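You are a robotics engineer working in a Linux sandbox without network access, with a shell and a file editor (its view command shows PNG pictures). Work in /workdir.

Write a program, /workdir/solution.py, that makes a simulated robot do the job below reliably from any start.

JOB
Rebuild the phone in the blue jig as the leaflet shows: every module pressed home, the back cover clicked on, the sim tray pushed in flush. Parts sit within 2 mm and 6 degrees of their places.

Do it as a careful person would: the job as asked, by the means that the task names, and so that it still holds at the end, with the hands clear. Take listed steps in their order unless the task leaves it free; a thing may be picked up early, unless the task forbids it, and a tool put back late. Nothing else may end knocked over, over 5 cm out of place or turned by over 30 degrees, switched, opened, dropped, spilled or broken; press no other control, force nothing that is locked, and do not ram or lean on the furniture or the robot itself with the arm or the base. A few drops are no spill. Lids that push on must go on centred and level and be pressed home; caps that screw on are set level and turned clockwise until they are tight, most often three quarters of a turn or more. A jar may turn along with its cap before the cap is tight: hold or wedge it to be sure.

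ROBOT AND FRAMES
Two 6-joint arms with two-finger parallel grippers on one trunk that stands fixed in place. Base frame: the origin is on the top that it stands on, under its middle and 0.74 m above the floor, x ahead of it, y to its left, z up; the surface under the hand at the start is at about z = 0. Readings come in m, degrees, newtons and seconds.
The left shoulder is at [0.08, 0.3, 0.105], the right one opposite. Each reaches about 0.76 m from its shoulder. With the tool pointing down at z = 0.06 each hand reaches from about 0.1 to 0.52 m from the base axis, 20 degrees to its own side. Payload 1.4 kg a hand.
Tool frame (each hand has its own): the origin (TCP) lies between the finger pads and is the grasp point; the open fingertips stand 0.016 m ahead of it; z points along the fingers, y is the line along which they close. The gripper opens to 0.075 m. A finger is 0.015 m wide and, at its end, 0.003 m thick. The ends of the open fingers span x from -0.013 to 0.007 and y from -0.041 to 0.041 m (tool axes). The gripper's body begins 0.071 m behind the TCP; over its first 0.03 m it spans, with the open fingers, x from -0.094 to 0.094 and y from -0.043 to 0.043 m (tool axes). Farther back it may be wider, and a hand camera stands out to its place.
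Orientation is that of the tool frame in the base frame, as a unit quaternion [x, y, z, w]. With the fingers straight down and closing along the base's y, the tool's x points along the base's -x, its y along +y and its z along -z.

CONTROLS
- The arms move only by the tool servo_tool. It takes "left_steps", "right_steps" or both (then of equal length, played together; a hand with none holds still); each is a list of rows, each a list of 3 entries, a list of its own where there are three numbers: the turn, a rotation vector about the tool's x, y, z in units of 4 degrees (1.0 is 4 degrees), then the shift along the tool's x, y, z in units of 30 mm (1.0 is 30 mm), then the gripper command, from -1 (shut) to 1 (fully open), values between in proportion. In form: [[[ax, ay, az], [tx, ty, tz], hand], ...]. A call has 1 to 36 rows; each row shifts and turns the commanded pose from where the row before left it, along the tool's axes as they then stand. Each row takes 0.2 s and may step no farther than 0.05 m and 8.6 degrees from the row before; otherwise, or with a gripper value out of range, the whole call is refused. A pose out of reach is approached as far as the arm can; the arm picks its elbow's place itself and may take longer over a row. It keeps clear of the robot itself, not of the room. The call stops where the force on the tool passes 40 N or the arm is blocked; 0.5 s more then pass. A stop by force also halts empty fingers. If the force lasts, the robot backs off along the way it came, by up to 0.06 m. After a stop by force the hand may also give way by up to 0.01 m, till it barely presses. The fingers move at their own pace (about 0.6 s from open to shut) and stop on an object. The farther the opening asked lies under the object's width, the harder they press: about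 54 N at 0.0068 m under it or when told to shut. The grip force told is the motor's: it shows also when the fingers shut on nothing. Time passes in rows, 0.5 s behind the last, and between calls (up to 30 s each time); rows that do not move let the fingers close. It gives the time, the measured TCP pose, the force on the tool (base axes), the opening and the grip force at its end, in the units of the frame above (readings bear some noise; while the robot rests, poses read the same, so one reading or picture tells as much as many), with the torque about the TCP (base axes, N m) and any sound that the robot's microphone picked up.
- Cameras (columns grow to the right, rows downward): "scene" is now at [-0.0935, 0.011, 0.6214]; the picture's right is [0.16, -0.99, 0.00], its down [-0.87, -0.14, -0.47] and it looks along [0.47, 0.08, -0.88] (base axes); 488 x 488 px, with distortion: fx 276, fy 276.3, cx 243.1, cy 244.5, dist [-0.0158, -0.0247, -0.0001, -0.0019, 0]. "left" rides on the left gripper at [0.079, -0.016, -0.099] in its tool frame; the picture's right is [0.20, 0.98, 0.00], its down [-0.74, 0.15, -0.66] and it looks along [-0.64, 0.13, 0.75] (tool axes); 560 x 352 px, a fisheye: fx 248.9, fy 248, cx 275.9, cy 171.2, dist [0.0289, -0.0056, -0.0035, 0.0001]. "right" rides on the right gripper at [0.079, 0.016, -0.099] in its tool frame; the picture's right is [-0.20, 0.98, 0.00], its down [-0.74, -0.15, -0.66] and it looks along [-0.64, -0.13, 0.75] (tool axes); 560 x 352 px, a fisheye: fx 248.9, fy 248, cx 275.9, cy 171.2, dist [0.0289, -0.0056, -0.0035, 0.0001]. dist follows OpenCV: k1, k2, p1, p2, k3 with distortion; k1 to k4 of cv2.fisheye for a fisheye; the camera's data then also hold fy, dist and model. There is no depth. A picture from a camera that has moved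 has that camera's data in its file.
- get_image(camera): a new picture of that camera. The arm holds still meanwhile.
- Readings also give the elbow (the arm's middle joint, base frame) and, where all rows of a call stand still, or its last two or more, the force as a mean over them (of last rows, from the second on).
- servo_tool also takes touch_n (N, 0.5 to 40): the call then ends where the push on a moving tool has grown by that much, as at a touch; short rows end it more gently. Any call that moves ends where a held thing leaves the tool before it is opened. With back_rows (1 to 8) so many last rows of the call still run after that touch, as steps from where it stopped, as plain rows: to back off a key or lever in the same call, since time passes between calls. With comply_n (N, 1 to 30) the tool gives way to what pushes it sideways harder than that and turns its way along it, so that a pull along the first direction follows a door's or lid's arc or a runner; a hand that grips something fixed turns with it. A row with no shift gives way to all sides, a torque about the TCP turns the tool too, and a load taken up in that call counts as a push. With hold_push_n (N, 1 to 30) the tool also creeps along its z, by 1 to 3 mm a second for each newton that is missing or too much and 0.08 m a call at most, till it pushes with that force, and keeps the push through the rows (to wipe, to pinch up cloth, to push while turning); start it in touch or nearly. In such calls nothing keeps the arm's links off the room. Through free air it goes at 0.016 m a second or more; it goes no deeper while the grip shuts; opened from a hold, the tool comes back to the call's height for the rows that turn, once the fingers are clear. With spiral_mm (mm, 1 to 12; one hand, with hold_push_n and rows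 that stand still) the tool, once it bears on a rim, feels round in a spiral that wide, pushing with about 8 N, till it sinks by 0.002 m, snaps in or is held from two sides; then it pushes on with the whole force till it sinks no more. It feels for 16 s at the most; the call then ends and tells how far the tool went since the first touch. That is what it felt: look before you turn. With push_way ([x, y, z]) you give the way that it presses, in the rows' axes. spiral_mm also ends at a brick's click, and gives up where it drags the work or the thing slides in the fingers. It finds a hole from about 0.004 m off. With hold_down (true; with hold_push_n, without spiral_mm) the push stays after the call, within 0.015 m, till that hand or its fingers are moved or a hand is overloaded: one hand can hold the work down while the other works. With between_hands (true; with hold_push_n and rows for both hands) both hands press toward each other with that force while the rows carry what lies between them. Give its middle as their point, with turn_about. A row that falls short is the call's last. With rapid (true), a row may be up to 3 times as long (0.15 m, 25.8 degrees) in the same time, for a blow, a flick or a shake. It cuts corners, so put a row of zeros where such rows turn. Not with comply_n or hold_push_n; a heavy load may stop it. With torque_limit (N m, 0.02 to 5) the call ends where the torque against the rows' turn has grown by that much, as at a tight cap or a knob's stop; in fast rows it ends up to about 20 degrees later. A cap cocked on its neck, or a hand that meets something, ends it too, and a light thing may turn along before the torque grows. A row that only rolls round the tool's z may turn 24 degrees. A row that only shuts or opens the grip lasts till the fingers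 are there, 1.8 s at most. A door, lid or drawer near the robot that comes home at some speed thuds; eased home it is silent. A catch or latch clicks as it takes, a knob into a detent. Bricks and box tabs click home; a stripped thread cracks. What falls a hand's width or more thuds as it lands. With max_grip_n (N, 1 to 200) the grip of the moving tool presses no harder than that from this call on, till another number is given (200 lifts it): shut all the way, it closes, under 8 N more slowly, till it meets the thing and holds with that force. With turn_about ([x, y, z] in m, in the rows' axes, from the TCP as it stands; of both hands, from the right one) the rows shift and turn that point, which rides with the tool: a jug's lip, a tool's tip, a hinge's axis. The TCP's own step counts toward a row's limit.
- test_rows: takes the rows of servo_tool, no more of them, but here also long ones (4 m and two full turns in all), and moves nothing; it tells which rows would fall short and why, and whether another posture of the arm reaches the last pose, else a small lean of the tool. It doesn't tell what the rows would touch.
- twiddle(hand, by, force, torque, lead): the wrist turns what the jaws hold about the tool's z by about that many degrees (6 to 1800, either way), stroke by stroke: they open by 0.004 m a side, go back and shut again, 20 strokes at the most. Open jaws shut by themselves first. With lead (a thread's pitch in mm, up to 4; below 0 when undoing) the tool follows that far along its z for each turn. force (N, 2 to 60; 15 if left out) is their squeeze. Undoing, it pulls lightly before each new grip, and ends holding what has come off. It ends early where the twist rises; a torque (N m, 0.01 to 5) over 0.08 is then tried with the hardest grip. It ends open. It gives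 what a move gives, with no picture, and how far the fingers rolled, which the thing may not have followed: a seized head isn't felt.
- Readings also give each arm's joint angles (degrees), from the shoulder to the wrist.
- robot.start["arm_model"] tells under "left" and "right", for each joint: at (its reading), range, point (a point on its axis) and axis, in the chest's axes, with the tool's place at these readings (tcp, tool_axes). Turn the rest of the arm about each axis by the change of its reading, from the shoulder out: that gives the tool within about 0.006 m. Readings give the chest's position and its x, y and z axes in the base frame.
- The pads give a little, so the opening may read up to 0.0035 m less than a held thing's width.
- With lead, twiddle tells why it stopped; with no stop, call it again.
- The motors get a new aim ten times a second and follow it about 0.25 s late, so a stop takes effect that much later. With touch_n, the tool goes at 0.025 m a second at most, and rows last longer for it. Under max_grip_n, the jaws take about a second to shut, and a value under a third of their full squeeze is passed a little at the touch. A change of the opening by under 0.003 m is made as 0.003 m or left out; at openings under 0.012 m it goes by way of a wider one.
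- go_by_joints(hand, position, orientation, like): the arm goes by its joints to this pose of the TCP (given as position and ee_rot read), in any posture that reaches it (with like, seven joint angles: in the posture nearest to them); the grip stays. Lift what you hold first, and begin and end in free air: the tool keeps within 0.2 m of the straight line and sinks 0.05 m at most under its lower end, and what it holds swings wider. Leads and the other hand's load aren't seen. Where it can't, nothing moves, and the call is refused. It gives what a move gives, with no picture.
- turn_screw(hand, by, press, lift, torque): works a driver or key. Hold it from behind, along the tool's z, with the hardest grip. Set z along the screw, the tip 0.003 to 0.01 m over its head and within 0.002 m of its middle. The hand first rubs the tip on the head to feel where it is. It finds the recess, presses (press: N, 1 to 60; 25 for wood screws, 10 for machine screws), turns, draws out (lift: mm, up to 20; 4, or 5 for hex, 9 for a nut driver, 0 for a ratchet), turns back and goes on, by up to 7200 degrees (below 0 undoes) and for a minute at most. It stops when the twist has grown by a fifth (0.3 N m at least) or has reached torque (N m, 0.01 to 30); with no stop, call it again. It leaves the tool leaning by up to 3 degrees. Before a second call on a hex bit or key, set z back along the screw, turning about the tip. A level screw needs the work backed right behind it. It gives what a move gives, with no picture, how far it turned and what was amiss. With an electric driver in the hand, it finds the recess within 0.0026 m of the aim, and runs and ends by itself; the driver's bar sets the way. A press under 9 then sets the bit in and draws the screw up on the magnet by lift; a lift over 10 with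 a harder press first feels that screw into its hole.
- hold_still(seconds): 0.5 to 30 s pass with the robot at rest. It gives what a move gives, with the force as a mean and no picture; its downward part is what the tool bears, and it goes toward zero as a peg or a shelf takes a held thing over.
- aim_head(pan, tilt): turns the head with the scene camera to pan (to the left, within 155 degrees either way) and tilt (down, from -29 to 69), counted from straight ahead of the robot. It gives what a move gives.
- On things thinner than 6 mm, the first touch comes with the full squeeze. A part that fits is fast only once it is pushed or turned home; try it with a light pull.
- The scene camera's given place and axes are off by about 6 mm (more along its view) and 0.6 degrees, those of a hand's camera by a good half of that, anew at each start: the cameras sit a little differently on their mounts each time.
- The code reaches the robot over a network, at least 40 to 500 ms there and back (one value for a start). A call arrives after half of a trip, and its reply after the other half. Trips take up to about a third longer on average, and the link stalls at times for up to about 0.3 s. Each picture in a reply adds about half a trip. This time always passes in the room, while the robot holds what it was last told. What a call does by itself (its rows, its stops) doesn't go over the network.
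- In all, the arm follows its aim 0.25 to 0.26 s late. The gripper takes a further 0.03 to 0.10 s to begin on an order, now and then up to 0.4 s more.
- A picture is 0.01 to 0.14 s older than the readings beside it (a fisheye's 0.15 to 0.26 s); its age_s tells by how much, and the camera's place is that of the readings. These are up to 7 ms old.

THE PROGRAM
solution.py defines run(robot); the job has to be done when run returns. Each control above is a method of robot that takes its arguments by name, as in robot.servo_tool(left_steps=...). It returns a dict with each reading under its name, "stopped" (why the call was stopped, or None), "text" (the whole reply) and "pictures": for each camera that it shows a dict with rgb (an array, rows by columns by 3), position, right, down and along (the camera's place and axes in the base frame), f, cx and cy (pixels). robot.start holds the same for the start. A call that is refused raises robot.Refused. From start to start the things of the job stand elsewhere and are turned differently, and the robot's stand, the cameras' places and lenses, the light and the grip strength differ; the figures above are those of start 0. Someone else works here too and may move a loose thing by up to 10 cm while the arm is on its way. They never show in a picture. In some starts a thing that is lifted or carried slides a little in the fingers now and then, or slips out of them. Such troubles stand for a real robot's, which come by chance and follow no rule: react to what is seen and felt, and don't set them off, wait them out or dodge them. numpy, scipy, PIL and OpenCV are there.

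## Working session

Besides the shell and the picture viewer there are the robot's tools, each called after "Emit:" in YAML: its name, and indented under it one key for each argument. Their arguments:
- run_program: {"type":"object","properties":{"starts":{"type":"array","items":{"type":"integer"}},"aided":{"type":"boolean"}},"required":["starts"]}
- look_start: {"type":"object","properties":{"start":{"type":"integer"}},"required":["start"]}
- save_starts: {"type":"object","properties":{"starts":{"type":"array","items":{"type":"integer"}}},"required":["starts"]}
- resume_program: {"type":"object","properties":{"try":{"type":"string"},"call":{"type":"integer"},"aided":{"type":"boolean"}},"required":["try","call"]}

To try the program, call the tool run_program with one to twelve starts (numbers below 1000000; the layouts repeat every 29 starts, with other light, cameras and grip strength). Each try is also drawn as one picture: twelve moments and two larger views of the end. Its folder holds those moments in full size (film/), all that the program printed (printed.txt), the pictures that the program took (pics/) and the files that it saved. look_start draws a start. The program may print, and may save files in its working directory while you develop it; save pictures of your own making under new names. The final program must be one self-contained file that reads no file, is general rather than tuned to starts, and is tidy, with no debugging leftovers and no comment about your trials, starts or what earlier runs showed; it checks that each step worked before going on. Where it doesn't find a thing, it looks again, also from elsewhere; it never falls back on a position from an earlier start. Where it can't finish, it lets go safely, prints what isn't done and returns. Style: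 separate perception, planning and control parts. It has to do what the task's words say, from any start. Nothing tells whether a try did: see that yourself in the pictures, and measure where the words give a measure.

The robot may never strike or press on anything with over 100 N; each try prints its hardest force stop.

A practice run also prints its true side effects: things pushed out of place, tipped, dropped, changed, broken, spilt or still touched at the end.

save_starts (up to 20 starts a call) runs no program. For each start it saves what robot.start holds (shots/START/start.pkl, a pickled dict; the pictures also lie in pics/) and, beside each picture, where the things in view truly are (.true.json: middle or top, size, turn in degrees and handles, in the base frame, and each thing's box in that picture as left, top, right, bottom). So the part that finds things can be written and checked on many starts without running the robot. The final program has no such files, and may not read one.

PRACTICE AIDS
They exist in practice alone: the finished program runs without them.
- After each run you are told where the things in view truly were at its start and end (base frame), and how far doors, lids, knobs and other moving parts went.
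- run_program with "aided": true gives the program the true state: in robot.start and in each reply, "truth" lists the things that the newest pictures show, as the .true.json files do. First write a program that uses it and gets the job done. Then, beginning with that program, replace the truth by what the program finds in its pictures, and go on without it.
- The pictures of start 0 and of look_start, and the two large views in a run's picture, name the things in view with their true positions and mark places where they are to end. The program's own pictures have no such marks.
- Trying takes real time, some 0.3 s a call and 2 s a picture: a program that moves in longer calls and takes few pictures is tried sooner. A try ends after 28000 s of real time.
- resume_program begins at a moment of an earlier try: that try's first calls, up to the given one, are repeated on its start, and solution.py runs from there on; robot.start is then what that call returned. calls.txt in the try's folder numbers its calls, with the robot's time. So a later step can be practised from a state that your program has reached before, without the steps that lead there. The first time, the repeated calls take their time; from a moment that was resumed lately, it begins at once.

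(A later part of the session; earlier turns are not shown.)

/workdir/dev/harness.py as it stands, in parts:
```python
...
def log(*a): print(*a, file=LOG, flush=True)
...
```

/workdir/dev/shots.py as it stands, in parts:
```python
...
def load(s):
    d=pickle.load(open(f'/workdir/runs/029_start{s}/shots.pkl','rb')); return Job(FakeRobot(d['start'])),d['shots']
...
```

Emit:
run_program:
  starts: [244,245,246,247,248,249,250,251]
  aided: true

```text
start 244: the program ran to its end; ended at 1075 s after 620 calls; force stops 0; side effects: none; picture: runs/047_start244/film.png
truly, at the start (base frame, m): earpiece middle [0.343, 0.232, 0.017], turned -106.0 degrees; vibration motor middle [0.34, -0.211, 0.017], turned -98.0 degrees; phone battery middle [0.284, -0.177, 0.017], turned -98.0 degrees; loaded sim tray middle [0.28, 0.224, 0.015], turned -106.0 degrees; main board middle [0.251, 0.293, 0.016], turned -106.0 degrees; shield plate middle [0.225, 0.24, 0.015], turned -106.0 degrees; radio shield middle [0.332, 0.196, 0.015], turned -106.0 degrees; large camera middle [0.313, 0.281, 0.018], turned -106.0 degrees; small camera middle [0.353, 0.269, 0.018], turned -106.0 degrees; port board middle [0.276, -0.243, 0.016], turned -98.0 degrees; loudspeaker middle [0.334, -0.251, 0.017], turned -98.0 degrees; link strip middle [0.386, -0.212, 0.017], turned -98.0 degrees; back cover middle [0.418, 0.081, 0.004], turned -79.0 degrees; thumb nut middle [0.418, 0.39, 0.015], turned 90.0 degrees; beeper middle [0.362, 0.394, 0.014], turned -90.0 degrees; coin battery middle [0.332, 0.394, 0.016], turned -90.0 degrees
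truly, at the end (base frame, m): earpiece middle [0.301, 0.075, 0.028], turned -91.0 degrees; vibration motor middle [0.325, -0.024, 0.028], turned -95.0 degrees; phone battery middle [0.313, 0.008, 0.028], turned -89.0 degrees; loaded sim tray middle [0.28, 0.224, 0.015], turned -106.0 degrees; main board middle [0.318, 0.049, 0.029], turned -90.0 degrees; shield plate middle [0.308, 0.049, 0.031], turned -88.0 degrees; radio shield middle [0.333, 0.057, 0.031], turned -91.0 degrees; large camera middle [0.336, 0.075, 0.028], turned -90.0 degrees; small camera middle [0.32, 0.075, 0.028], turned -90.0 degrees; port board middle [0.318, -0.037, 0.027], turned -90.0 degrees; loudspeaker middle [0.304, -0.024, 0.028], turned -90.0 degrees; link strip middle [0.34, 0.002, 0.03], turned -90.0 degrees; back cover middle [0.418, 0.081, 0.004], turned -79.0 degrees; socket clamp middle [0.272, 0.408, 0.016], turned -90.0 degrees; board rest middle [0.286, 0.251, 0.008], turned -106.0 degrees; coin battery middle [0.332, 0.394, 0.016], turned -90.0 degrees
Trouble with the shield plate: the shield plate is not at its seat

start 245: the program ran to its end; ended at 957 s after 720 calls; force stops 0; side effects: none; picture: runs/047_start245/film.png
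truly, at the start (base frame, m): earpiece middle [0.307, 0.218, 0.017], turned -108.0 degrees; vibration motor middle [0.389, -0.185, 0.017], turned -64.0 degrees; phone battery middle [0.324, -0.189, 0.017], turned -64.0 degrees; loaded sim tray middle [0.244, 0.212, 0.015], turned -108.0 degrees; main board middle [0.217, 0.281, 0.016], turned -108.0 degrees; shield plate middle [0.19, 0.229, 0.015], turned -108.0 degrees; radio shield middle [0.296, 0.182, 0.015], turned -108.0 degrees; large camera middle [0.279, 0.267, 0.018], turned -108.0 degrees; small camera middle [0.319, 0.254, 0.018], turned -108.0 degrees; port board middle [0.354, -0.247, 0.016], turned -64.0 degrees; loudspeaker middle [0.407, -0.221, 0.017], turned -64.0 degrees; link strip middle [0.427, -0.159, 0.017], turned -64.0 degrees; back cover middle [0.428, 0.081, 0.004], turned -74.0 degrees; thumb nut middle [0.418, 0.39, 0.015], turned 90.0 degrees; beeper middle [0.362, 0.394, 0.014], turned -90.0 degrees; coin battery middle [0.332, 0.394, 0.016], turned -90.0 degrees
truly, at the end (base frame, m): earpiece middle [0.301, 0.074, 0.028], turned -90.0 degrees; vibration motor middle [0.324, -0.024, 0.028], turned -90.0 degrees; phone battery middle [0.312, 0.007, 0.028], turned -90.0 degrees; loaded sim tray middle [0.244, 0.212, 0.015], turned -108.0 degrees; main board middle [0.318, 0.049, 0.029], turned -90.0 degrees; shield plate middle [0.308, 0.049, 0.031], turned -90.0 degrees; radio shield middle [0.333, 0.057, 0.031], turned -90.0 degrees; large camera middle [0.336, 0.074, 0.028], turned -90.0 degrees; small camera middle [0.32, 0.074, 0.028], turned -90.0 degrees; port board middle [0.318, -0.037, 0.027], turned -90.0 degrees; loudspeaker middle [0.304, -0.024, 0.028], turned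 -90.0 degrees; link strip middle [0.34, 0.002, 0.03], turned -91.0 degrees; back cover middle [0.428, 0.081, 0.004], turned -74.0 degrees; socket clamp middle [0.272, 0.408, 0.016], turned -90.0 degrees; board rest middle [0.251, 0.239, 0.008], turned -108.0 degrees; chip rest middle [0.308, 0.44, 0.01], turned -90.0 degrees

start 246: the program ran to its end; ended at 1732 s after 990 calls; force stops 0; side effects: none; picture: runs/047_start246/film.png
truly, at the start (base frame, m): earpiece middle [0.377, 0.113, 0.017], turned -120.0 degrees; vibration motor middle [0.339, -0.296, 0.017], turned -59.0 degrees; phone battery middle [0.274, -0.305, 0.017], turned -59.0 degrees; loaded sim tray middle [0.313, 0.119, 0.015], turned -120.0 degrees; main board middle [0.301, 0.193, 0.016], turned -120.0 degrees; shield plate middle [0.264, 0.148, 0.015], turned -120.0 degrees; radio shield middle [0.358, 0.08, 0.015], turned -120.0 degrees; large camera middle [0.359, 0.167, 0.018], turned -120.0 degrees; small camera middle [0.395, 0.146, 0.018], turned -120.0 degrees; port board middle [0.309, -0.361, 0.016], turned -59.0 degrees; loudspeaker middle [0.359, -0.331, 0.017], turned -59.0 degrees; link strip middle [0.375, -0.268, 0.017], turned -59.0 degrees; back cover middle [0.433, -0.039, 0.004], turned 143.0 degrees; thumb nut middle [0.418, 0.29, 0.015], turned 90.0 degrees; hard disk middle [0.36, 0.37, 0.056], turned 0.0 degrees; beeper middle [0.362, 0.294, 0.014], turned -90.0 degrees
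truly, at the end (base frame, m): earpiece middle [0.301, -0.026, 0.028], turned -90.0 degrees; vibration motor middle [0.324, -0.124, 0.028], turned -91.0 degrees; phone battery middle [0.312, -0.093, 0.028], turned -90.0 degrees; loaded sim tray middle [0.313, 0.119, 0.015], turned -120.0 degrees; main board middle [0.318, -0.051, 0.029], turned -91.0 degrees; shield plate middle [0.308, -0.051, 0.031], turned 90.0 degrees; radio shield middle [0.333, -0.043, 0.031], turned -88.0 degrees; large camera middle [0.336, -0.025, 0.028], turned -91.0 degrees; small camera middle [0.32, -0.025, 0.028], turned -90.0 degrees; port board middle [0.318, -0.137, 0.027], turned -90.0 degrees; loudspeaker middle [0.304, -0.124, 0.028], turned -91.0 degrees; link strip middle [0.34, -0.098, 0.03], turned -90.0 degrees; back cover middle [0.433, -0.039, 0.004], turned 143.0 degrees; socket clamp middle [0.272, 0.308, 0.016], turned -90.0 degrees; processor middle [0.266, 0.38, 0.017], turned -90.0 degrees; hard disk middle [0.36, 0.37, 0.056], turned 0.0 degrees
Trouble with the radio shield: the radio shield is not at its seat
Trouble with the shield plate: the left hand did not get through: stopped in row 9 (left hand): the held thing left the tool; the commanded pose is now the measured one
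Trouble with the shield plate: the shield plate is not where it was

start 247: the program ran to its end; ended at 1130 s after 756 calls; force stops 0; side effects: none; picture: runs/047_start247/film.png
truly, at the start (base frame, m): earpiece middle [0.355, 0.178, 0.017], turned -87.0 degrees; vibration motor middle [0.341, -0.191, 0.017], turned -94.0 degrees; phone battery middle [0.283, -0.16, 0.017], turned -94.0 degrees; loaded sim tray middle [0.298, 0.149, 0.015], turned -87.0 degrees; main board middle [0.248, 0.205, 0.016], turned -87.0 degrees; shield plate middle [0.241, 0.147, 0.015], turned -87.0 degrees; radio shield middle [0.356, 0.14, 0.015], turned -87.0 degrees; large camera middle [0.311, 0.214, 0.018], turned -87.0 degrees; small camera middle [0.353, 0.216, 0.018], turned -87.0 degrees; port board middle [0.279, -0.226, 0.016], turned -94.0 degrees; loudspeaker middle [0.338, -0.231, 0.017], turned -94.0 degrees; link strip middle [0.387, -0.188, 0.017], turned -94.0 degrees; back cover middle [0.169, 0.037, 0.004], turned -175.0 degrees; thumb nut middle [0.418, 0.34, 0.015], turned 90.0 degrees; beeper middle [0.362, 0.344, 0.014], turned -90.0 degrees; coin battery middle [0.332, 0.344, 0.016], turned -90.0 degrees
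truly, at the end (base frame, m): earpiece middle [0.301, 0.024, 0.028], turned -91.0 degrees; vibration motor middle [0.325, -0.074, 0.028], turned -98.0 degrees; phone battery middle [0.313, -0.044, 0.029], turned -89.0 degrees; loaded sim tray middle [0.298, 0.149, 0.015], turned -87.0 degrees; main board middle [0.318, -0.001, 0.029], turned -89.0 degrees; shield plate middle [0.308, -0.002, 0.031], turned -91.0 degrees; radio shield middle [0.333, 0.007, 0.031], turned -90.0 degrees; large camera middle [0.336, 0.024, 0.028], turned -89.0 degrees; small camera middle [0.32, 0.024, 0.028], turned -88.0 degrees; port board middle [0.318, -0.087, 0.027], turned -90.0 degrees; loudspeaker middle [0.304, -0.074, 0.028], turned -90.0 degrees; link strip middle [0.34, -0.048, 0.03], turned -90.0 degrees; back cover middle [0.169, 0.037, 0.004], turned -175.0 degrees; socket clamp middle [0.272, 0.358, 0.016], turned -90.0 degrees; coin battery middle [0.332, 0.344, 0.016], turned -90.0 degrees; chip rest middle [0.308, 0.39, 0.01], turned -90.0 degrees
Trouble with the radio shield: the radio shield is not at its seat
Trouble with the small camera: the small camera is not at its seat

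start 248: the program ran to its end; ended at 997 s after 747 calls; force stops 0; side effects: none; picture: runs/047_start248/film.png
truly, at the start (base frame, m): earpiece middle [0.296, 0.277, 0.017], turned -101.0 degrees; phone battery middle [0.152, -0.062, 0.017], turned -99.0 degrees; loaded sim tray middle [0.234, 0.262, 0.015], turned -101.0 degrees; main board middle [0.199, 0.328, 0.016], turned -101.0 degrees; shield plate middle [0.178, 0.273, 0.015], turned -101.0 degrees; radio shield middle [0.289, 0.239, 0.015], turned -101.0 degrees; large camera middle [0.262, 0.322, 0.018], turned -101.0 degrees; small camera middle [0.303, 0.314, 0.018], turned -101.0 degrees; port board middle [0.143, -0.128, 0.016], turned -99.0 degrees; loudspeaker middle [0.201, -0.137, 0.017], turned -99.0 degrees; link strip middle [0.254, -0.099, 0.017], turned -99.0 degrees; back cover middle [0.112, 0.115, 0.004], turned 171.0 degrees; thumb nut middle [0.428, 0.44, 0.015], turned 90.0 degrees; thumb nut middle [0.368, 0.44, 0.015], turned 90.0 degrees; phone leaflet middle [0.522, 0.167, 0.133], turned -101.0 degrees; beeper middle [0.312, 0.444, 0.014], turned -90.0 degrees
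truly, at the end (base frame, m): earpiece middle [0.251, 0.125, 0.028], turned -90.0 degrees; vibration motor middle [0.274, 0.027, 0.028], turned -90.0 degrees; phone battery middle [0.263, 0.058, 0.028], turned -90.0 degrees; loaded sim tray middle [0.234, 0.262, 0.015], turned -101.0 degrees; main board middle [0.268, 0.099, 0.029], turned -90.0 degrees; shield plate middle [0.258, 0.099, 0.031], turned -90.0 degrees; radio shield middle [0.283, 0.107, 0.031], turned -90.0 degrees; large camera middle [0.286, 0.125, 0.028], turned -90.0 degrees; small camera middle [0.27, 0.125, 0.028], turned -90.0 degrees; port board middle [0.268, 0.013, 0.027], turned -90.0 degrees; loudspeaker middle [0.254, 0.027, 0.028], turned -90.0 degrees; link strip middle [0.29, 0.052, 0.03], turned -89.0 degrees; back cover middle [0.112, 0.115, 0.004], turned 171.0 degrees; board rest middle [0.237, 0.29, 0.008], turned -101.0 degrees; socket clamp middle [0.222, 0.458, 0.016], turned -90.0 degrees; coin battery middle [0.282, 0.444, 0.016], turned -90.0 degrees

start 249: the program ran to its end; ended at 1158 s after 842 calls; force stops 0; side effects: none; picture: runs/047_start249/film.png
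truly, at the start (base frame, m): earpiece middle [0.338, 0.333, 0.017], turned -106.0 degrees; phone battery middle [0.192, -0.087, 0.017], turned -70.0 degrees; loaded sim tray middle [0.275, 0.324, 0.015], turned -106.0 degrees; main board middle [0.246, 0.393, 0.016], turned -106.0 degrees; shield plate middle [0.22, 0.34, 0.015], turned -106.0 degrees; radio shield middle [0.328, 0.296, 0.015], turned -106.0 degrees; large camera middle [0.308, 0.381, 0.018], turned -106.0 degrees; small camera middle [0.349, 0.369, 0.018], turned -106.0 degrees; port board middle [0.215, -0.149, 0.016], turned -70.0 degrees; loudspeaker middle [0.27, -0.129, 0.017], turned -70.0 degrees; link strip middle [0.298, -0.071, 0.017], turned -70.0 degrees; back cover middle [0.381, 0.077, 0.004], turned -129.0 degrees; board rest middle [0.281, 0.351, 0.008], turned -106.0 degrees; thumb nut middle [0.368, 0.49, 0.015], turned 90.0 degrees; thumb nut middle [0.428, 0.49, 0.015], turned 90.0 degrees; open phone frame middle [0.268, 0.12, 0.026], turned -90.0 degrees
truly, at the end (base frame, m): earpiece middle [0.251, 0.174, 0.028], turned -90.0 degrees; vibration motor middle [0.274, 0.076, 0.028], turned -85.0 degrees; phone battery middle [0.262, 0.108, 0.028], turned -90.0 degrees; loaded sim tray middle [0.275, 0.324, 0.015], turned -106.0 degrees; main board middle [0.268, 0.149, 0.029], turned -89.0 degrees; shield plate middle [0.258, 0.149, 0.031], turned -89.0 degrees; radio shield middle [0.283, 0.157, 0.031], turned -89.0 degrees; large camera middle [0.286, 0.175, 0.028], turned -90.0 degrees; small camera middle [0.27, 0.175, 0.028], turned -89.0 degrees; port board middle [0.268, 0.063, 0.027], turned -89.0 degrees; loudspeaker middle [0.254, 0.076, 0.028], turned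 -89.0 degrees; link strip middle [0.29, 0.102, 0.03], turned -91.0 degrees; back cover middle [0.381, 0.077, 0.004], turned -129.0 degrees; board rest middle [0.281, 0.351, 0.008], turned -106.0 degrees; socket clamp middle [0.222, 0.508, 0.016], turned -90.0 degrees; open phone frame middle [0.268, 0.12, 0.026], turned -90.0 degrees
Trouble with the shield plate: the shield plate does not go home
Trouble with the vibration motor: the left hand did not get through: stopped in row 3 (left hand): the held thing left the tool; the commanded pose is now the measured one

start 250: the program ran to its end; ended at 2222 s after 1436 calls; force stops 0; side effects: none; picture: runs/047_start250/film.png
truly, at the start (base frame, m): earpiece middle [0.344, 0.259, 0.017], turned -84.0 degrees; phone battery middle [0.17, -0.162, 0.017], turned -101.0 degrees; loaded sim tray middle [0.289, 0.226, 0.015], turned -84.0 degrees; main board middle [0.236, 0.279, 0.016], turned -84.0 degrees; shield plate middle [0.232, 0.22, 0.015], turned -84.0 degrees; radio shield middle [0.348, 0.221, 0.015], turned -84.0 degrees; large camera middle [0.298, 0.292, 0.018], turned -84.0 degrees; small camera middle [0.34, 0.296, 0.018], turned -84.0 degrees; port board middle [0.158, -0.227, 0.016], turned -101.0 degrees; loudspeaker middle [0.216, -0.238, 0.017], turned -101.0 degrees; link strip middle [0.27, -0.202, 0.017], turned -101.0 degrees; back cover middle [0.163, 0.023, 0.004], turned 14.0 degrees; thumb nut middle [0.418, 0.39, 0.015], turned 90.0 degrees; beeper middle [0.362, 0.394, 0.014], turned -90.0 degrees; coin battery middle [0.332, 0.394, 0.016], turned -90.0 degrees; board rest middle [0.284, 0.254, 0.008], turned -84.0 degrees
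truly, at the end (base frame, m): earpiece middle [0.301, 0.075, 0.028], turned -89.0 degrees; vibration motor middle [0.324, -0.023, 0.028], turned -90.0 degrees; phone battery middle [0.313, 0.007, 0.028], turned -90.0 degrees; loaded sim tray middle [0.289, 0.226, 0.015], turned -84.0 degrees; main board middle [0.318, 0.049, 0.029], turned -90.0 degrees; shield plate middle [0.308, 0.049, 0.031], turned -90.0 degrees; radio shield middle [0.333, 0.057, 0.031], turned -90.0 degrees; large camera middle [0.333, 0.077, 0.03], turned -90.0 degrees; small camera middle [0.32, 0.075, 0.028], turned -90.0 degrees; port board middle [0.318, -0.037, 0.027], turned -90.0 degrees; loudspeaker middle [0.304, -0.024, 0.028], turned -90.0 degrees; link strip middle [0.34, 0.002, 0.03], turned -90.0 degrees; back cover middle [0.163, 0.023, 0.004], turned 14.0 degrees; socket clamp middle [0.272, 0.408, 0.016], turned -90.0 degrees; board rest middle [0.284, 0.254, 0.008], turned -84.0 degrees; chip rest middle [0.308, 0.44, 0.01], turned -90.0 degrees
Trouble with the radio shield: the radio shield does not come to rest over its seat
Trouble with the shield plate: the shield plate does not go home
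Trouble with the shield plate: the shield plate is not at its seat
Trouble with the large camera: the large camera does not go home
Trouble with the large camera: the large camera does not go home
Trouble with the large camera: the large camera does not go home
Trouble with the battery: the right hand did not get through: stopped in row 6 (right hand): the held thing left the tool; the commanded pose is now the measured one

start 251: the program ran to its end; ended at 1422 s after 792 calls; force stops 0; side effects: none; picture: runs/047_start251/film.png
truly, at the start (base frame, m): earpiece middle [0.276, 0.194, 0.017], turned -107.0 degrees; phone battery middle [0.166, -0.158, 0.017], turned -86.0 degrees; loaded sim tray middle [0.213, 0.186, 0.015], turned -107.0 degrees; main board middle [0.184, 0.255, 0.016], turned -107.0 degrees; shield plate middle [0.158, 0.202, 0.015], turned -107.0 degrees; radio shield middle [0.265, 0.158, 0.015], turned -107.0 degrees; large camera middle [0.247, 0.243, 0.018], turned -107.0 degrees; small camera middle [0.287, 0.23, 0.018], turned -107.0 degrees; port board middle [0.172, -0.224, 0.016], turned -86.0 degrees; loudspeaker middle [0.231, -0.22, 0.017], turned -86.0 degrees; link strip middle [0.273, -0.17, 0.017], turned -86.0 degrees; back cover middle [0.332, -0.031, 0.004], turned 31.0 degrees; thumb nut middle [0.378, 0.39, 0.015], turned 90.0 degrees; thumb nut middle [0.318, 0.39, 0.015], turned 90.0 degrees; beeper middle [0.262, 0.394, 0.014], turned -90.0 degrees; coin battery middle [0.232, 0.394, 0.016], turned -90.0 degrees
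truly, at the end (base frame, m): earpiece middle [0.201, 0.074, 0.028], turned -90.0 degrees; vibration motor middle [0.224, -0.024, 0.028], turned -90.0 degrees; phone battery middle [0.212, 0.007, 0.028], turned -90.0 degrees; loaded sim tray middle [0.213, 0.186, 0.015], turned -107.0 degrees; main board middle [0.218, 0.049, 0.029], turned -90.0 degrees; shield plate middle [0.435, 0.245, 0.002], turned -113.0 degrees; radio shield middle [0.233, 0.057, 0.031], turned -90.0 degrees; large camera middle [0.236, 0.074, 0.028], turned -90.0 degrees; small camera middle [0.22, 0.074, 0.028], turned -92.0 degrees; port board middle [0.218, -0.037, 0.027], turned -90.0 degrees; loudspeaker middle [0.204, -0.024, 0.028], turned -90.0 degrees; link strip middle [0.24, 0.002, 0.03], turned -90.0 degrees; back cover middle [0.332, -0.031, 0.004], turned 31.0 degrees; coin battery middle [0.232, 0.394, 0.016], turned -90.0 degrees; beeper middle [0.262, 0.394, 0.014], turned -90.0 degrees; thumb nut middle [0.318, 0.39, 0.015], turned 90.0 degrees
Trouble with the main board: the left hand did not get through: out of reach
Trouble with the main board: the main board is not at its seat
Trouble with the shield plate: the left hand did not get through: stopped in row 4 (left hand): the held thing left the tool; the commanded pose is now the measured one
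Trouble with the shield plate: the shield plate does not come to lie face up
Trouble with the shield plate: the shield plate does not come to lie face up
```

```bash
cd /workdir; cat > dev/t87.py <<'EOF'
import glob,re,sys
for d in sorted(glob.glob('runs/%s*'%sys.argv[1])):
    cur=None; out=[]
    for l in open(d+'/log.txt'):
        if l.startswith('OFFSET'):
            if cur and len(cur)>2: out.append(cur)
            cur=[re.sub(r' +',' ',l[7:].strip())]
        elif cur is not None:
            m=re.match(r'HOME .*? (\d) \[(.*?)\] .*?\), (-?[\d.]+), (\d+),',l)
            if m: cur.append('H[%s]t%s'%(' '.join('%.1f'%float(x) for x in m[2].split()),m[4]))
            elif ' ease_in ' in l: cur.append('E')
            elif l.startswith('TROUBLE'): cur.append('T:'+l.strip()[-14:])
            elif 'heard: snap' in l: cur.append('snap')
            elif ' take_out ' in l: cur.append('OUT')
    if cur and len(cur)>2: out.append(cur)
    for c in out:
        if not(c[0].startswith('battery') and len(c)==3): print(d[-3:],' '.join(c)[:330])
EOF
python dev/t87.py 047
```

```text
244 shield plate [0.46 1.29 0. ] T:ot at its seat snap
244 earpiece [ 0.33 -1.36 0. ] H[-0.1 -0.6 0.6]t16 E H[-0.2 0.3 -0.1]t0
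245 port board [-0.21 1.93 0. ] H[0.1 -0.6 1.0]t0 E snap
245 earpiece [-1.16 -1.17 0. ] H[-1.0 -0.2 1.0]t8 E H[-0.2 -0.2 -0.1]t0
245 battery [1.68 0.99 0. ] E H[1.4 0.1 0.9]t4 E H[1.1 0.0 0.9]t4 E H[-0.3 -0.1 -0.5]t0
246 port board [1.48 0.12 0. ] H[0.1 -0.2 0.9]t0 E snap
246 radio shield [-1.02 1.48 0. ] H[-0.3 1.6 1.5]t2 E T:ot at its seat snap
246 shield plate [-1.55 0.42 0. ] T:e measured one T:t where it was snap
246 small camera [-1.35 -1.23 0. ] H[-1.1 -1.9 1.8]t0 E H[-1.2 -1.9 1.9]t0 E H[-1.6 -2.0 1.9]t0 E snap
246 vibration motor [-0.31 1.82 0. ] H[-0.2 0.8 0.9]t16 E H[-0.5 -0.3 -0.3]t0
247 radio shield [ 0.3 -1.48 0. ] H[1.8 -2.5 1.7]t3 E T:ot at its seat snap
247 small camera [-1.56 0.76 0. ] T:ot at its seat snap
247 loudspeaker [-0.29 1.5 0. ] H[-0.4 0.3 1.2]t0 E snap
248 earpiece [ 1. -1.12 0. ] H[1.4 -1.4 1.7]t0 E H[-0.2 -0.5 0.8]t15 E H[-0.3 0.2 0.0]t0
248 battery [-1.16 1.5 0. ] E H[0.3 1.2 1.8]t5 E H[0.1 0.9 0.8]t5 E H[0.3 0.4 -1.4]t0
249 port board [ 1.52 -0.43 0. ] H[1.8 -0.4 2.3]t6 E snap
249 shield plate [ 1.43 -1.33 0. ] H[2.0 -2.0 2.0]t3 E H[1.8 -2.0 2.1]t3 E H[1.5 -2.1 2.0]t3 E H[1.3 -2.2 2.1]t3 OUT T:es not go home snap
249 loudspeaker [-1.3 0.63 0. ] snap T:e measured one
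249 vibration motor [-1.04 0.8 0. ] H[-1.1 -0.1 1.1]t12 E H[-0.6 -0.6 0.1]t0
250 radio shield [0.03 1.75 0. ] T: over its seat snap
250 shield plate [ 1.88 -0.56 0. ] H[2.4 -2.1 2.0]t3 E H[2.1 -2.0 2.1]t3 E H[1.8 -2.0 2.2]t3 E H[1.7 -2.1 2.1]t3 OUT T:es not go home H[-2.7 -0.3 2.2]t1 E H[-3.1 -0.4 2.5]t1 E T:ot at its seat snap
250 large camera [-1.06 1.46 0. ] H[-1.7 1.6 2.8]t0 E H[-2.0 1.5 2.8]t0 E H[-2.2 1.6 2.5]t0 E H[-2.0 1.8 2.7]t0 OUT T:es not go home E H[-1.7 1.9 2.7]t0 E H[-1.9 1.9 2.7]t0 E H[-2.1 1.9 2.7]t0 OUT T:es not go home E H[-2.6 1.9 2.8]t0 E H[-2.8 1.7 2.4]t0 E H[-3.2 1.7 3.1]t0 OUT T:es not go home
250 battery [1.79 0.02 0. ] T:e measured one E H[0.1 -0.3 -0.5]t0
251 port board [-1.18 -1.54 0. ] snap T:: out of reach
251 main board [-1.87 -0.27 0. ] T:ot at its seat snap
251 shield plate [ 1.74 -0.94 0. ] T:e measured one T:to lie face up T:to lie face up
```

```bash
cd /workdir && awk '/OFFSET shield plate/{f=1} /RESULT shield plate/{print; f=0} f' runs/047_start251/log.txt | grep -E "^==|^confirm|NOTE [a-z]|TURN|TROUBLE|held" | grep -vE "== .* (survey|confirm|set_down|find|choose)" | sed -e 's/ wall .*//' -e 's/array//g' -e 's/np.float64//g' -e 's/  */ /g' | cut -c1-200 | head -70
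```

```text
== @262 lay_in shield plate
 #264 servo left rows 8 t=447.1 F=[-0.6, 0.7, -0.7] op=2.1 gf=0.0 NOTE ['stopped in row 4 (left hand): the held thing left the tool; the commanded pose is now the measured one']
TROUBLE shield plate the left hand did not get through: stopped in row 4 (left hand): the held thing left the tool; the commanded pose is now the measured one
== @264 recover shield plate
NOTE shield plate shield plate [189. 111. 2.] 0 tilt 0 TRUE (([167., 148., 2.]), 166.0, 180, ([0., 3.]))
confirm [((1.46), ([168., 148., 2.]), 0, 180), ((1.46), ([168., 148., 2.]), 0, 180), ((1.27), ([168., 148., 2.]), 166, 0), ((1.15), ([173., 146., 29.]), -30, 165)]
confirm [((1.49), ([169., 148., 2.]), 0, 180), ((1.49), ([169., 148., 2.]), 0, 180), ((1.49), ([169., 148., 2.]), 0, 180), ((1.28), ([169., 147., 2.]), 166, 0), ((1.28), ([169., 147., 2.]), 166, 0)]
confirm [((1.53), ([169., 148., 2.]), 0, 180), ((1.53), ([169., 148., 1.]), 0, 180), ((1.53), ([169., 148., 2.]), 0, 180), ((1.53), ([169., 148., 2.]), 0, 180), ((1.34), ([169., 148., 2.]), 165, 0)]
NOTE shield plate shield plate [169. 148. 2.] 0 tilt 180 TRUE (([167., 148., 2.]), 166.0, 180, ([0., 3.]))
== @280 fetch shield plate
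== @280 turn_over shield plate 
TURN left 2 [ -0. 0.7 0.33 19.61 19.61 -88.44] 5.1 tip [400. 270. 55.21] [ 0.78 -0.45 -0.42] tilt 90.0
== @281 pick shield plate left yaw -90 pitch 25 cost 4.5
held off [ 1.26 -0. -0. -0. 0.37 -0. ]
NOTE shield plate shield plate [401. 270. 55.] 60 tilt 90 TRUE (([402., 268., 50.]), -136.0, 89, ([39., 62.]))
confirm [((1.76), ([418., 260., 2.]), 0, 180), ((1.76), ([418., 260., 2.]), 0, 180), ((1.46), ([417., 260., 2.]), 60, 0), ((1.29), ([417., 256., 28.]), 64, 172)]
confirm [((1.63), ([418., 260., 2.]), 0, 180), ((1.63), ([418., 260., 2.]), 0, 180), ((1.63), ([418., 260., 2.]), 0, 180), ((1.38), ([417., 260., 2.]), 60, 0), ((1.38), ([417., 260., 2.]), 60, 0)]
NOTE shield plate shield plate [418. 260. 2.] 0 tilt 180 TRUE (([415., 260., 2.]), 60.0, 180, ([0., 3.]))
== @310 turn_over shield plate 
TURN left 2 [ -0. 1.12 -0.36 27.41 -27.41 86.94] 5.1 tip [360. 210. 44.66] [ 0.43 -0.75 -0.5 ] tilt 85.00000000000003
== @311 pick shield plate left yaw 90 pitch -35 cost 10.8
held off [-1.64 0. 0. -0. -0.41 0. ]
NOTE shield plate shield plate [363. 209. 44.] 30 tilt 85 TRUE (([362., 208., 46.]), 28.0, 85, ([35., 57.]))
confirm [((1.67), ([372., 191., 2.]), 0, 180), ((1.67), ([372., 191., 1.]), 0, 180), ((1.41), ([372., 191., 2.]), -152, 0), ((1.14), ([371., 195., 27.]), 172, 164)]
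confirm [((1.69), ([373., 192., 2.]), 0, 180), ((1.69), ([373., 192., 2.]), 0, 180), ((1.68), ([373., 192., 2.]), 0, 180), ((1.48), ([373., 191., 2.]), 30, 0), ((1.48), ([373., 191., 2.]), -150, 0)]
confirm [((1.57), ([373., 192., 2.]), 0, 180), ((1.57), ([373., 192., 2.]), 0, 180), ((1.57), ([373., 192., 2.]), 0, 180), ((1.56), ([373., 192., 2.]), 0, 180), ((1.44), ([373., 191., 2.]), -150, 0)]
confirm [((1.6), ([373., 192., 2.]), 0, 180), ((1.6), ([373., 192., 2.]), 0, 180), ((1.6), ([373., 192., 2.]), 0, 180), ((1.6), ([373., 192., 2.]), 0, 180), ((1.6), ([373., 192., 2.]), 0, 180)]
NOTE shield plate shield plate [373. 192. 2.] 0 tilt 180 TRUE (([371., 192., 2.]), -150.0, 180, ([0., 3.]))
== @346 turn_over shield plate 
TURN left 2 [ -0. 1.12 -0.26 27.41 -27.41 86.94] 5.1 tip [360. 210. 44.66] [ 0.43 -0.75 -0.5 ] tilt 85.00000000000003
== @347 pick shield plate left yaw 90 pitch -35 cost 10.8
held off [-0.51 -0. -0. -0. -0.53 -0. ]
NOTE shield plate shield plate [362. 208. 44.] 30 tilt 85 TRUE (([362., 207., 45.]), -145.0, 85, ([33., 56.]))
confirm [((1.69), ([373., 195., 2.]), 0, 180), ((1.68), ([373., 195., 2.]), 0, 180), ((1.38), ([373., 195., 2.]), 30, 0), ((1.25), ([374., 196., 2.]), 0, 180)]
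confirm [((1.71), ([373., 195., 2.]), 0, 180), ((1.7), ([373., 195., 2.]), 0, 180), ((1.7), ([373., 195., 2.]), 0, 180), ((1.45), ([373., 195., 2.]), 31, 0), ((1.45), ([373., 195., 2.]), 30, 0)]
NOTE shield plate shield plate [373. 195. 2.] 0 tilt 180 TRUE (([371., 196., 2.]), 30.0, 180, ([0., 3.]))
TROUBLE shield plate the shield plate does not come to lie face up
== @372 recover shield plate
confirm [((1.64), ([373., 196., 2.]), 0, 180), ((1.64), ([373., 196., 2.]), 0, 180), ((1.36), ([373., 195., 2.]), 31, 0), ((1.22), ([373., 198., 27.]), -17, 176)]
confirm [((1.68), ([373., 195., 2.]), 0, 180), ((1.68), ([373., 195., 2.]), 0, 180), ((1.68), ([373., 195., 2.]), 0, 180), ((1.43), ([374., 195., 2.]), -149, 0), ((1.43), ([374., 195., 2.]), 31, 0)]
NOTE shield plate shield plate [373. 195. 2.] 0 tilt 180 TRUE (([371., 196., 2.]), 30.0, 180, ([0., 3.]))
== @383 fetch shield plate
== @383 turn_over shield plate 
TURN left 2 [ 0. 3.93 -0.31 -27.41 -27.41 -86.94] 5.1 tip [360. 70. 22.76] [-0. -0.77 -0.64] tilt 95.00000000000004
== @384 pick shield plate left yaw -90 pitch -35 cost 8.8
held off [-1.49 -0. -0. -0. -0.15 -0. ]
NOTE shield plate shield plate [358. 67. 27.] 179 tilt 94 TRUE (([356., 67., 33.]), -175.0, 95, ([21., 44.]))
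confirm [((1.73), ([358., 53., 2.]), 0, 180), ((1.72), ([358., 53., 2.]), 0, 180), ((1.56), ([360., 53., 2.]), 0, 180), ((1.33), ([358., 53., 2.]), -1, 0)]
confirm [((1.55), ([358., 53., 2.]), 0, 180), ((1.55), ([358., 53., 2.]), 0, 180), ((1.54), ([358., 53., 2.]), 0, 180), ((1.43), ([358., 53., 2.]), -1, 0), ((1.42), ([358., 53., 2.]), -1, 0)]
confirm [((1.61), ([358., 53., 2.]), 0, 180), ((1.61), ([358., 53., 2.]), 0, 180), ((1.61), ([358., 53., 2.]), 0, 180), ((1.61), ([358., 53., 2.]), 0, 180), ((1.42), ([358., 53., 2.]), -1, 0)]
NOTE shield plate shield plate [358. 53. 2.] 0 tilt 180 TRUE (([356., 54., 2.]), -180.0, 180, ([0., 3.]))
== @411 turn_over shield plate 
TURN left 2 [ 0. 1.12 -0.27 27.41 27.41 -86.94] 5.1 tip [400. 270. 44.66] [ 0.75 -0.43 -0.5 ] tilt 84.99999999999999
== @412 pick shield plate left yaw -90 pitch 35 cost 6.4
held off [ 1.25 -0. -0. 0. 0.39 0. ]
NOTE shield plate shield plate [402. 269. 44.] 60 tilt 85 TRUE (([401., 269., 41.]), -124.0, 86, ([30., 52.]))
confirm [((1.75), ([416., 261., 2.]), 0, 180), ((1.75), ([416., 261., 2.]), 0, 180), ((1.46), ([416., 261., 2.]), 60, 0), ((1.34), ([415., 258., 27.]), 179, 170)]
confirm [((1.6), ([416., 261., 2.]), 0, 180), ((1.6), ([416., 261., 2.]), 0, 180), ((1.6), ([416., 261., 2.]), 0, 180), ((1.35), ([416., 261., 2.]), 60, 0), ((1.34), ([416., 261., 2.]), 60, 0)]
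NOTE shield plate shield plate [416. 261. 2.] 0 tilt 180 TRUE (([414., 262., 2.]), 60.0, 180, ([0., 3.]))
== @440 turn_over shield plate 
TURN left 3 [ 2.7 -0. 0.49 -38.96 0. 175.73] 5.1 tip [420. 250. 55.21] [ 0.78 -0.45 -0.42] tilt 90.00000000000001
== @441 pick shield plate left yaw 180 pitch 25 cost 10.6
held off [ 0.02 0. -0. 0. 0.1 0. ]
NOTE shield plate shield plate [421. 250. 53.] 150 tilt 90 TRUE (([420., 251., 49.]), -29.0, 91, ([36., 62.]))
confirm [((1.74), ([437., 244., 2.]), 0, 180), ((1.74), ([437., 244., 2.]), 0, 180), ((1.52), ([437., 244., 2.]), -22, 0), ((1.33), ([441., 241., 28.]), 150, 179)]
confirm [((1.72), ([437., 244., 2.]), 0, 180), ((1.72), ([437., 244., 2.]), 0, 180), ((1.72), ([437., 244., 2.]), 0, 180), ((1.47), ([436., 244., 2.]), 0, 180), ((1.33), ([437., 244., 2.]), -22, 0)]
NOTE shield plate shield plate [437. 244. 2.] 0 tilt 180 TRUE (([435., 245., 2.]), -23.0, 180, ([0., 3.]))
TROUBLE shield plate the shield plate does not come to lie face up
== @465 retire
```

```bash
cd /workdir && grep -B12 -m1 "TROUBLE main board" runs/047_start251/log.txt | sed -e 's/ wall .*//' -e 's/array//g' -e 's/  */ /g' | cut -c1-260; echo; grep -B45 -m1 "TROUBLE radio" runs/047_start250/log.txt | grep -E "^L|MISS|drop|ADOPT" | sed -e 's/ wall .*//' -e 's/array//g' -e 's/  */ /g' | cut -c1-200
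```

```text
 #44 test left hand would fall short: row 1, 2, 3 (row 1: the arm would meet the robot's body; short by 0.007 m and 1.0 degrees; another posture of the arm reac
 #45 test left hand would fall short: row 2 (row 2: the arm would meet the robot's body; short by 0.018 m and 0.0 degrees; another posture of the arm reaches th
 #46 test left hand would fall short: row 1, 2, 3, 4 (row 1: the arm would meet the robot's body; short by 0.034 m and 4.0 degrees; another posture of the arm r
 #47 test every row is in reach
== @47 pick main board left yaw 0 pitch -10 cost 8.0
 #48 servo left rows 6 t=72.9 F=[-0.5, 0.4, 0.5] op=42.9 gf=0.0 
 #49 picture 12 left
L12 boa m0.89 s1.8 jump [5.1 3. 0.2] tip [-32.9 24.3 52.8] | m0.82 e0.84 px3209 rel [-0. 0.2 0. 0. 0. -0.2] TRUE [184. 255. 16.] -17 tilt 0
 #50 servo left rows 3 t=75.7 F=[-0.3, -0.8, 1.2] op=42.9 gf=0.0 
 #51 picture 13 left
L13 boa m0.89 s0.9 jump [-0.3 0.1 -0.2] tip [-43.5 29.8 27.5] | m0.84 e0.83 px3631 rel [ 0.1 0.1 -0. -0. 0. -0.1] TRUE [184. 255. 16.] -17 tilt 0
 #52 servo left rows 4 t=77.7 F=[0.6, -1.3, 1.2] op=42.9 gf=0.1 NOTE ["left hand out of reach, approached as far as the arm can: row 2 (row 2: the arm would meet the robot's body; s"]
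TROUBLE main board the left hand did not get through: out of reach

L29 jig m0.88 s0.6 jump [-0. -0.5 -0.1] tip [15. 37.8 33.1] | m0.82 e0.51 px334 rel [ 0.6 0.4 2.9 -0.4 3.4 0.1] TRUE [333. 58. 33.] 0 tilt 1
L30 jig m0.87 s1.0 jump [ 0.1 -0.5 -0.3] tip [15. 37.8 33.2] | m0.84 e0.43 px324 rel [ 1. 0.5 3.2 -0.2 0.8 0. ] TRUE [333. 58. 33.] 0 tilt 0
L31 jig m0.87 s0.4 jump [0. 0.2 0.2] tip [15. 37.9 34. ] | m0.85 e0.46 px333 rel [ 0.7 0.6 4. -0. 3.1 0. ] TRUE [333. 58. 34.] 0 tilt 0
L32 jig m0.87 s0.8 jump [ 0.3 -0.1 -0.3] tip [15.1 37.9 33.1] | m0.84 e0.44 px325 rel [ 1. 0.6 3.2 -0.4 1.1 0.4] TRUE [334. 58. 33.] 0 tilt 1
L33 jig m0.87 s1.3 jump [-0.1 -0.5 0.3] tip [15. 38. 34.] | m0.86 e0.45 px331 rel [ 0.6 0.8 4.1 -0.1 3.4 -0.1] TRUE [333. 58. 34.] -1 tilt 0
```

```bash
cd /workdir && cat dev/exp23.py; grep -h -E "thud" runs/0[34]*/log.txt | sed -e 's/.*NOTE//' | sort | uniq -c | head -5; for r in runs/043* runs/044* runs/047_start246; do echo $r; grep -E "^TURN|^NOTE" $r/log.txt | grep -A2 ^TURN | grep ^NOTE | sed -e 's/array//g' -e 's/  */ /g' | awk -F'TRUE' '{split($1,a," "); n=split($2,b,"[][]"); printf "%s_%s%s z[%s]; ", a[2], a[3], b[3], b[4]} END{print ""}' | sed -e 's/), -*[0-9.]*,//g' -e 's/, (//g'| cut -c1-900; done
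```

```text
def main(robot):
    # flat parts are dropped face down, then fetched
    job = Job(robot); instrument(job, robot); job.begin(); S = job.scene
    rng = np.random.default_rng(int(abs(robot.start['left_position'][2]) * 1e5) + 1)
    for part in (RADIO_SHIELD, SHIELD_PLATE, SIM_TRAY):
        try:
            for k in range(3):
                here = S.place_of(part); seat = job.seat(part); done = False
                spots = np.mgrid[200:400:20, -160:200:20].reshape(2, -1).T
                spots = spots[S.clearance(part, spots) > 30]; spots = spots[np.linalg.norm(spots - seat[:2, 3] + rng.normal(0, 40, 2), axis=1).argsort()[:5]]
                pass
                plans = []
                for g in rough_grasps(S, part, here):
                    for p in (-80, 80):
                        tip = hand_pose((0, 0, 0), 0, p); plans.append((-tilt_of(tip @ inverse(g.pose)) + 0.3 * g.cost, g, raised(tip, overhang(tip, GRIPPER_BODY) + 10)))
                for _, g, tip in sorted(plans, key=lambda e: e[0])[:30]:
                    tips = [flat_pose(*s, 0, y) @ tip for s in spots for y in range(-180, 180, 30)]
                    c = strain(S, g.side, [[t] for t in tips]); c[~body_clears(S, part, tips)] = np.inf
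                    t = tips[c.argmin()]
                    if c.min() < np.inf and job.reachable(g.side, [here @ g.pose, raised(t, 52), t]):
                        job.shift(part, g, t @ inverse(g.pose)); done = True; break
                if not done: log('DROP', part.name, 'no plan'); break
                job.find(part, t[:3, 3] * (1, 1, 0)); log('DROP', part.name, round(tilt_of(t @ inverse(g.pose))), '->', round(tilt_of(S.place_of(part))), true_of(robot, part.name))
                if tilt_of(S.place_of(part)) > 150: break
        except job.mishaps as t:
            log('DROP', part.name, 'failed', t)
            try: job.recover(part)
            except job.mishaps as t: log('DROP', 'recover failed', t); continue
        job.tried[part].clear(); n0 = robot.n
        if tilt_of(S.place_of(part)) < 25: continue
        for attempt in range(4):
            try:
                if attempt: job.recover(part)
                job.fetch(part); log('RESULT', part.name, 'fetched after', robot.n - n0, true_of(robot, part.name))
                job.set_down(part, job.taken_from); break
            except job.mishaps as t: log('TROUBLE', part.name, t)
        else: log('RESULT', part.name, 'FAILED')
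    job.retire()
      2  ['heard: thud']
      1  ['the left forearm leant on something, up to 14 N', 'heard: thud']
      1  ['the left forearm leant on something, up to 24 N', 'heard: thud']
      1  ['the left forearm leant on something, up to 26 N', 'heard: thud']
runs/043_start174

runs/043_start176
radio_shield 90 z[29., 46.]; radio_shield 90 z[ 0., 17.]; radio_shield 10 z[22., 28.]; radio_shield 0 z[0., 3.]; 
runs/043_start179

runs/043_start182

runs/044_start174

runs/044_start177
radio_shield 91 z[25., 38.]; radio_shield 90 z[ 0., 13.]; radio_shield 21 z[ 6., 14.]; radio_shield 0 z[0., 3.]; 
runs/044_start179

runs/044_start182
radio_shield 0 z[0., 3.]; radio_shield 0 z[0., 3.]; radio_shield 0 z[0., 3.]; radio_shield 1 z[0., 4.]; 
runs/047_start246
shield_plate 39 z[ 6., 25.]; shield_plate 14 z[ 1., 12.]; shield_plate 0 z[0., 3.]; 
```

```bash
cd /workdir && cat > dev/t88.py <<'EOF'
import sys,pickle,glob,numpy as np
from scipy.spatial.transform import Rotation
np.set_printoptions(suppress=True,precision=0,linewidth=200)
for d in sorted(sum([glob.glob('runs/%s*'%p) for p in sys.argv[1:]],[])):
    rec=pickle.load(open(d+'/rec.pkl','rb'))['rec']; prev={}; pr=None
    for n,(name,k,r) in enumerate(rec):
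        if not r.get('truth') : continue
        cur={t['name']:t for t in r['truth'] if 'centre' in t and 'tilt' in t}
        if name=='servo_tool':
            h='left' if 'left_steps' in k else 'right'
            if len(k[h+'_steps'])==1 and pr is not None and r[h+'_opening']>pr[h+'_opening']+0.002:
                R=Rotation.from_quat(r[h+'_ee_rot']).as_matrix(); z=R[:,2]; f=z[:2]/np.linalg.norm(z[:2])
                for p,t in cur.items():
                    if p in prev and prev[p]['tilt']>25 and prev[p]['centre'][2]-t['centre'][2]>0.004:
                        a=prev[p]; dd=(np.array(t['centre'])-a['centre'])*1000
                        tip=(np.array(r[h+'_position'])+0.0165*z)*1000
                        print(d[5:],n,p[:12],'tilt',a['tilt'],'foot %.0f'%(a['foot_top_z'][0]*1000),'->',t['tilt'],'fwd %.0f side %.0f'%(dd[:2]@f,dd[0]*f[1]-dd[1]*f[0]),'pitch %.0f'%np.degrees(np.arccos(-z[2])),'xup %.1f'%R[2,0],'width %.0f'%(pr[h+'_opening']*1000))
        prev.update(cur)
        if 'left_opening' in r: pr=r
EOF
python dev/t88.py 043 044 047_start251 047_start246
```

```text
043_start176 18 radio shield tilt 119 foot 85 -> 180 fwd -49 side -0 pitch 83 xup -1.0 width 16
043_start176 77 radio shield tilt 90 foot 29 -> 90 fwd 0 side 0 pitch 54 xup 0.8 width 12
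043_start179 23 radio shield tilt 121 foot 93 -> 0 fwd -73 side 7 pitch 85 xup -1.0 width 17
043_start179 115 shield plate tilt 119 foot 80 -> 0 fwd -62 side 2 pitch 84 xup -1.0 width 25
043_start182 21 radio shield tilt 121 foot 110 -> 0 fwd -74 side 1 pitch 84 xup 1.0 width 16
044_start177 17 radio shield tilt 115 foot 77 -> 0 fwd -31 side -1 pitch 80 xup -1.0 width 16
044_start177 43 radio shield tilt 114 foot 82 -> 180 fwd -0 side 35 pitch 79 xup -1.0 width 16
044_start177 89 radio shield tilt 91 foot 25 -> 90 fwd 0 side -0 pitch 54 xup -0.8 width 16
044_start177 209 shield plate tilt 114 foot 73 -> 0 fwd -52 side -2 pitch 80 xup -1.0 width 26
044_start177 237 shield plate tilt 115 foot 76 -> 0 fwd -55 side -0 pitch 79 xup -1.0 width 26
044_start177 324 loaded sim t tilt 114 foot 76 -> 0 fwd -41 side -4 pitch 80 xup -1.0 width 30
044_start177 349 loaded sim t tilt 114 foot 79 -> 0 fwd -36 side -0 pitch 79 xup -1.0 width 29
044_start177 377 loaded sim t tilt 114 foot 72 -> 17 fwd -61 side -6 pitch 80 xup -1.0 width 15
044_start179 16 radio shield tilt 115 foot 80 -> 0 fwd -32 side -1 pitch 78 xup -1.0 width 17
044_start179 136 shield plate tilt 116 foot 98 -> 0 fwd -48 side 0 pitch 81 xup 1.0 width 25
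044_start179 171 shield plate tilt 117 foot 101 -> 0 fwd -44 side -0 pitch 82 xup 1.0 width 25
044_start179 210 shield plate tilt 117 foot 82 -> 0 fwd -58 side 0 pitch 83 xup 1.0 width 25
044_start179 235 loaded sim t tilt 114 foot 77 -> 8 fwd -39 side 1 pitch 77 xup -1.0 width 30
044_start182 15 radio shield tilt 115 foot 79 -> 0 fwd -33 side 1 pitch 79 xup -1.0 width 16
044_start182 91 radio shield tilt 115 foot 79 -> 0 fwd -30 side 1 pitch 79 xup -1.0 width 16
044_start182 337 shield plate tilt 114 foot 70 -> 0 fwd -51 side -2 pitch 82 xup -1.0 width 21
044_start182 359 shield plate tilt 113 foot 76 -> 0 fwd -51 side -0 pitch 82 xup -1.0 width 26
047_start251 298 shield plate tilt 89 foot 39 -> 180 fwd 15 side -0 pitch 65 xup -0.9 width 25
047_start251 328 shield plate tilt 85 foot 35 -> 180 fwd 18 side -0 pitch 62 xup 0.9 width 25
047_start251 360 shield plate tilt 85 foot 33 -> 180 fwd 14 side -2 pitch 62 xup 0.9 width 25
047_start251 396 shield plate tilt 95 foot 21 -> 180 fwd 13 side -0 pitch 53 xup 0.8 width 25
047_start251 428 shield plate tilt 86 foot 30 -> 180 fwd 15 side -1 pitch 60 xup -0.9 width 26
047_start251 453 shield plate tilt 91 foot 36 -> 180 fwd 16 side -3 pitch 65 xup -0.9 width 21
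```

```bash
cd /workdir && ls runs/044_start177 | grep -v "^L[0-9]" | head -20; OMP_NUM_THREADS=1 python dev/t88.py 035 036 037 038 039 040 041 042 045 046 2>&1 | grep -E "battery|main board|plate|loaded|cover|port board|strip" | sort -k3,4 | cut -c1-130
```

```text
calls.txt
film
film.png
log.txt
pics
printed.txt
rec.pkl
solution.py
states.pkl
035_start48 1088 link strip tilt 79 foot 47 -> 15 fwd 11 side 10 pitch 80 xup -1.0 width 7
035_start48 1283 loaded sim t tilt 115 foot 12 -> 180 fwd 12 side -0 pitch 57 xup -0.8 width 15
035_start48 1322 loaded sim t tilt 106 foot 10 -> 180 fwd 14 side 1 pitch 55 xup -0.8 width 15
035_start48 1405 loaded sim t tilt 107 foot 14 -> 180 fwd 14 side -1 pitch 57 xup 0.8 width 15
```

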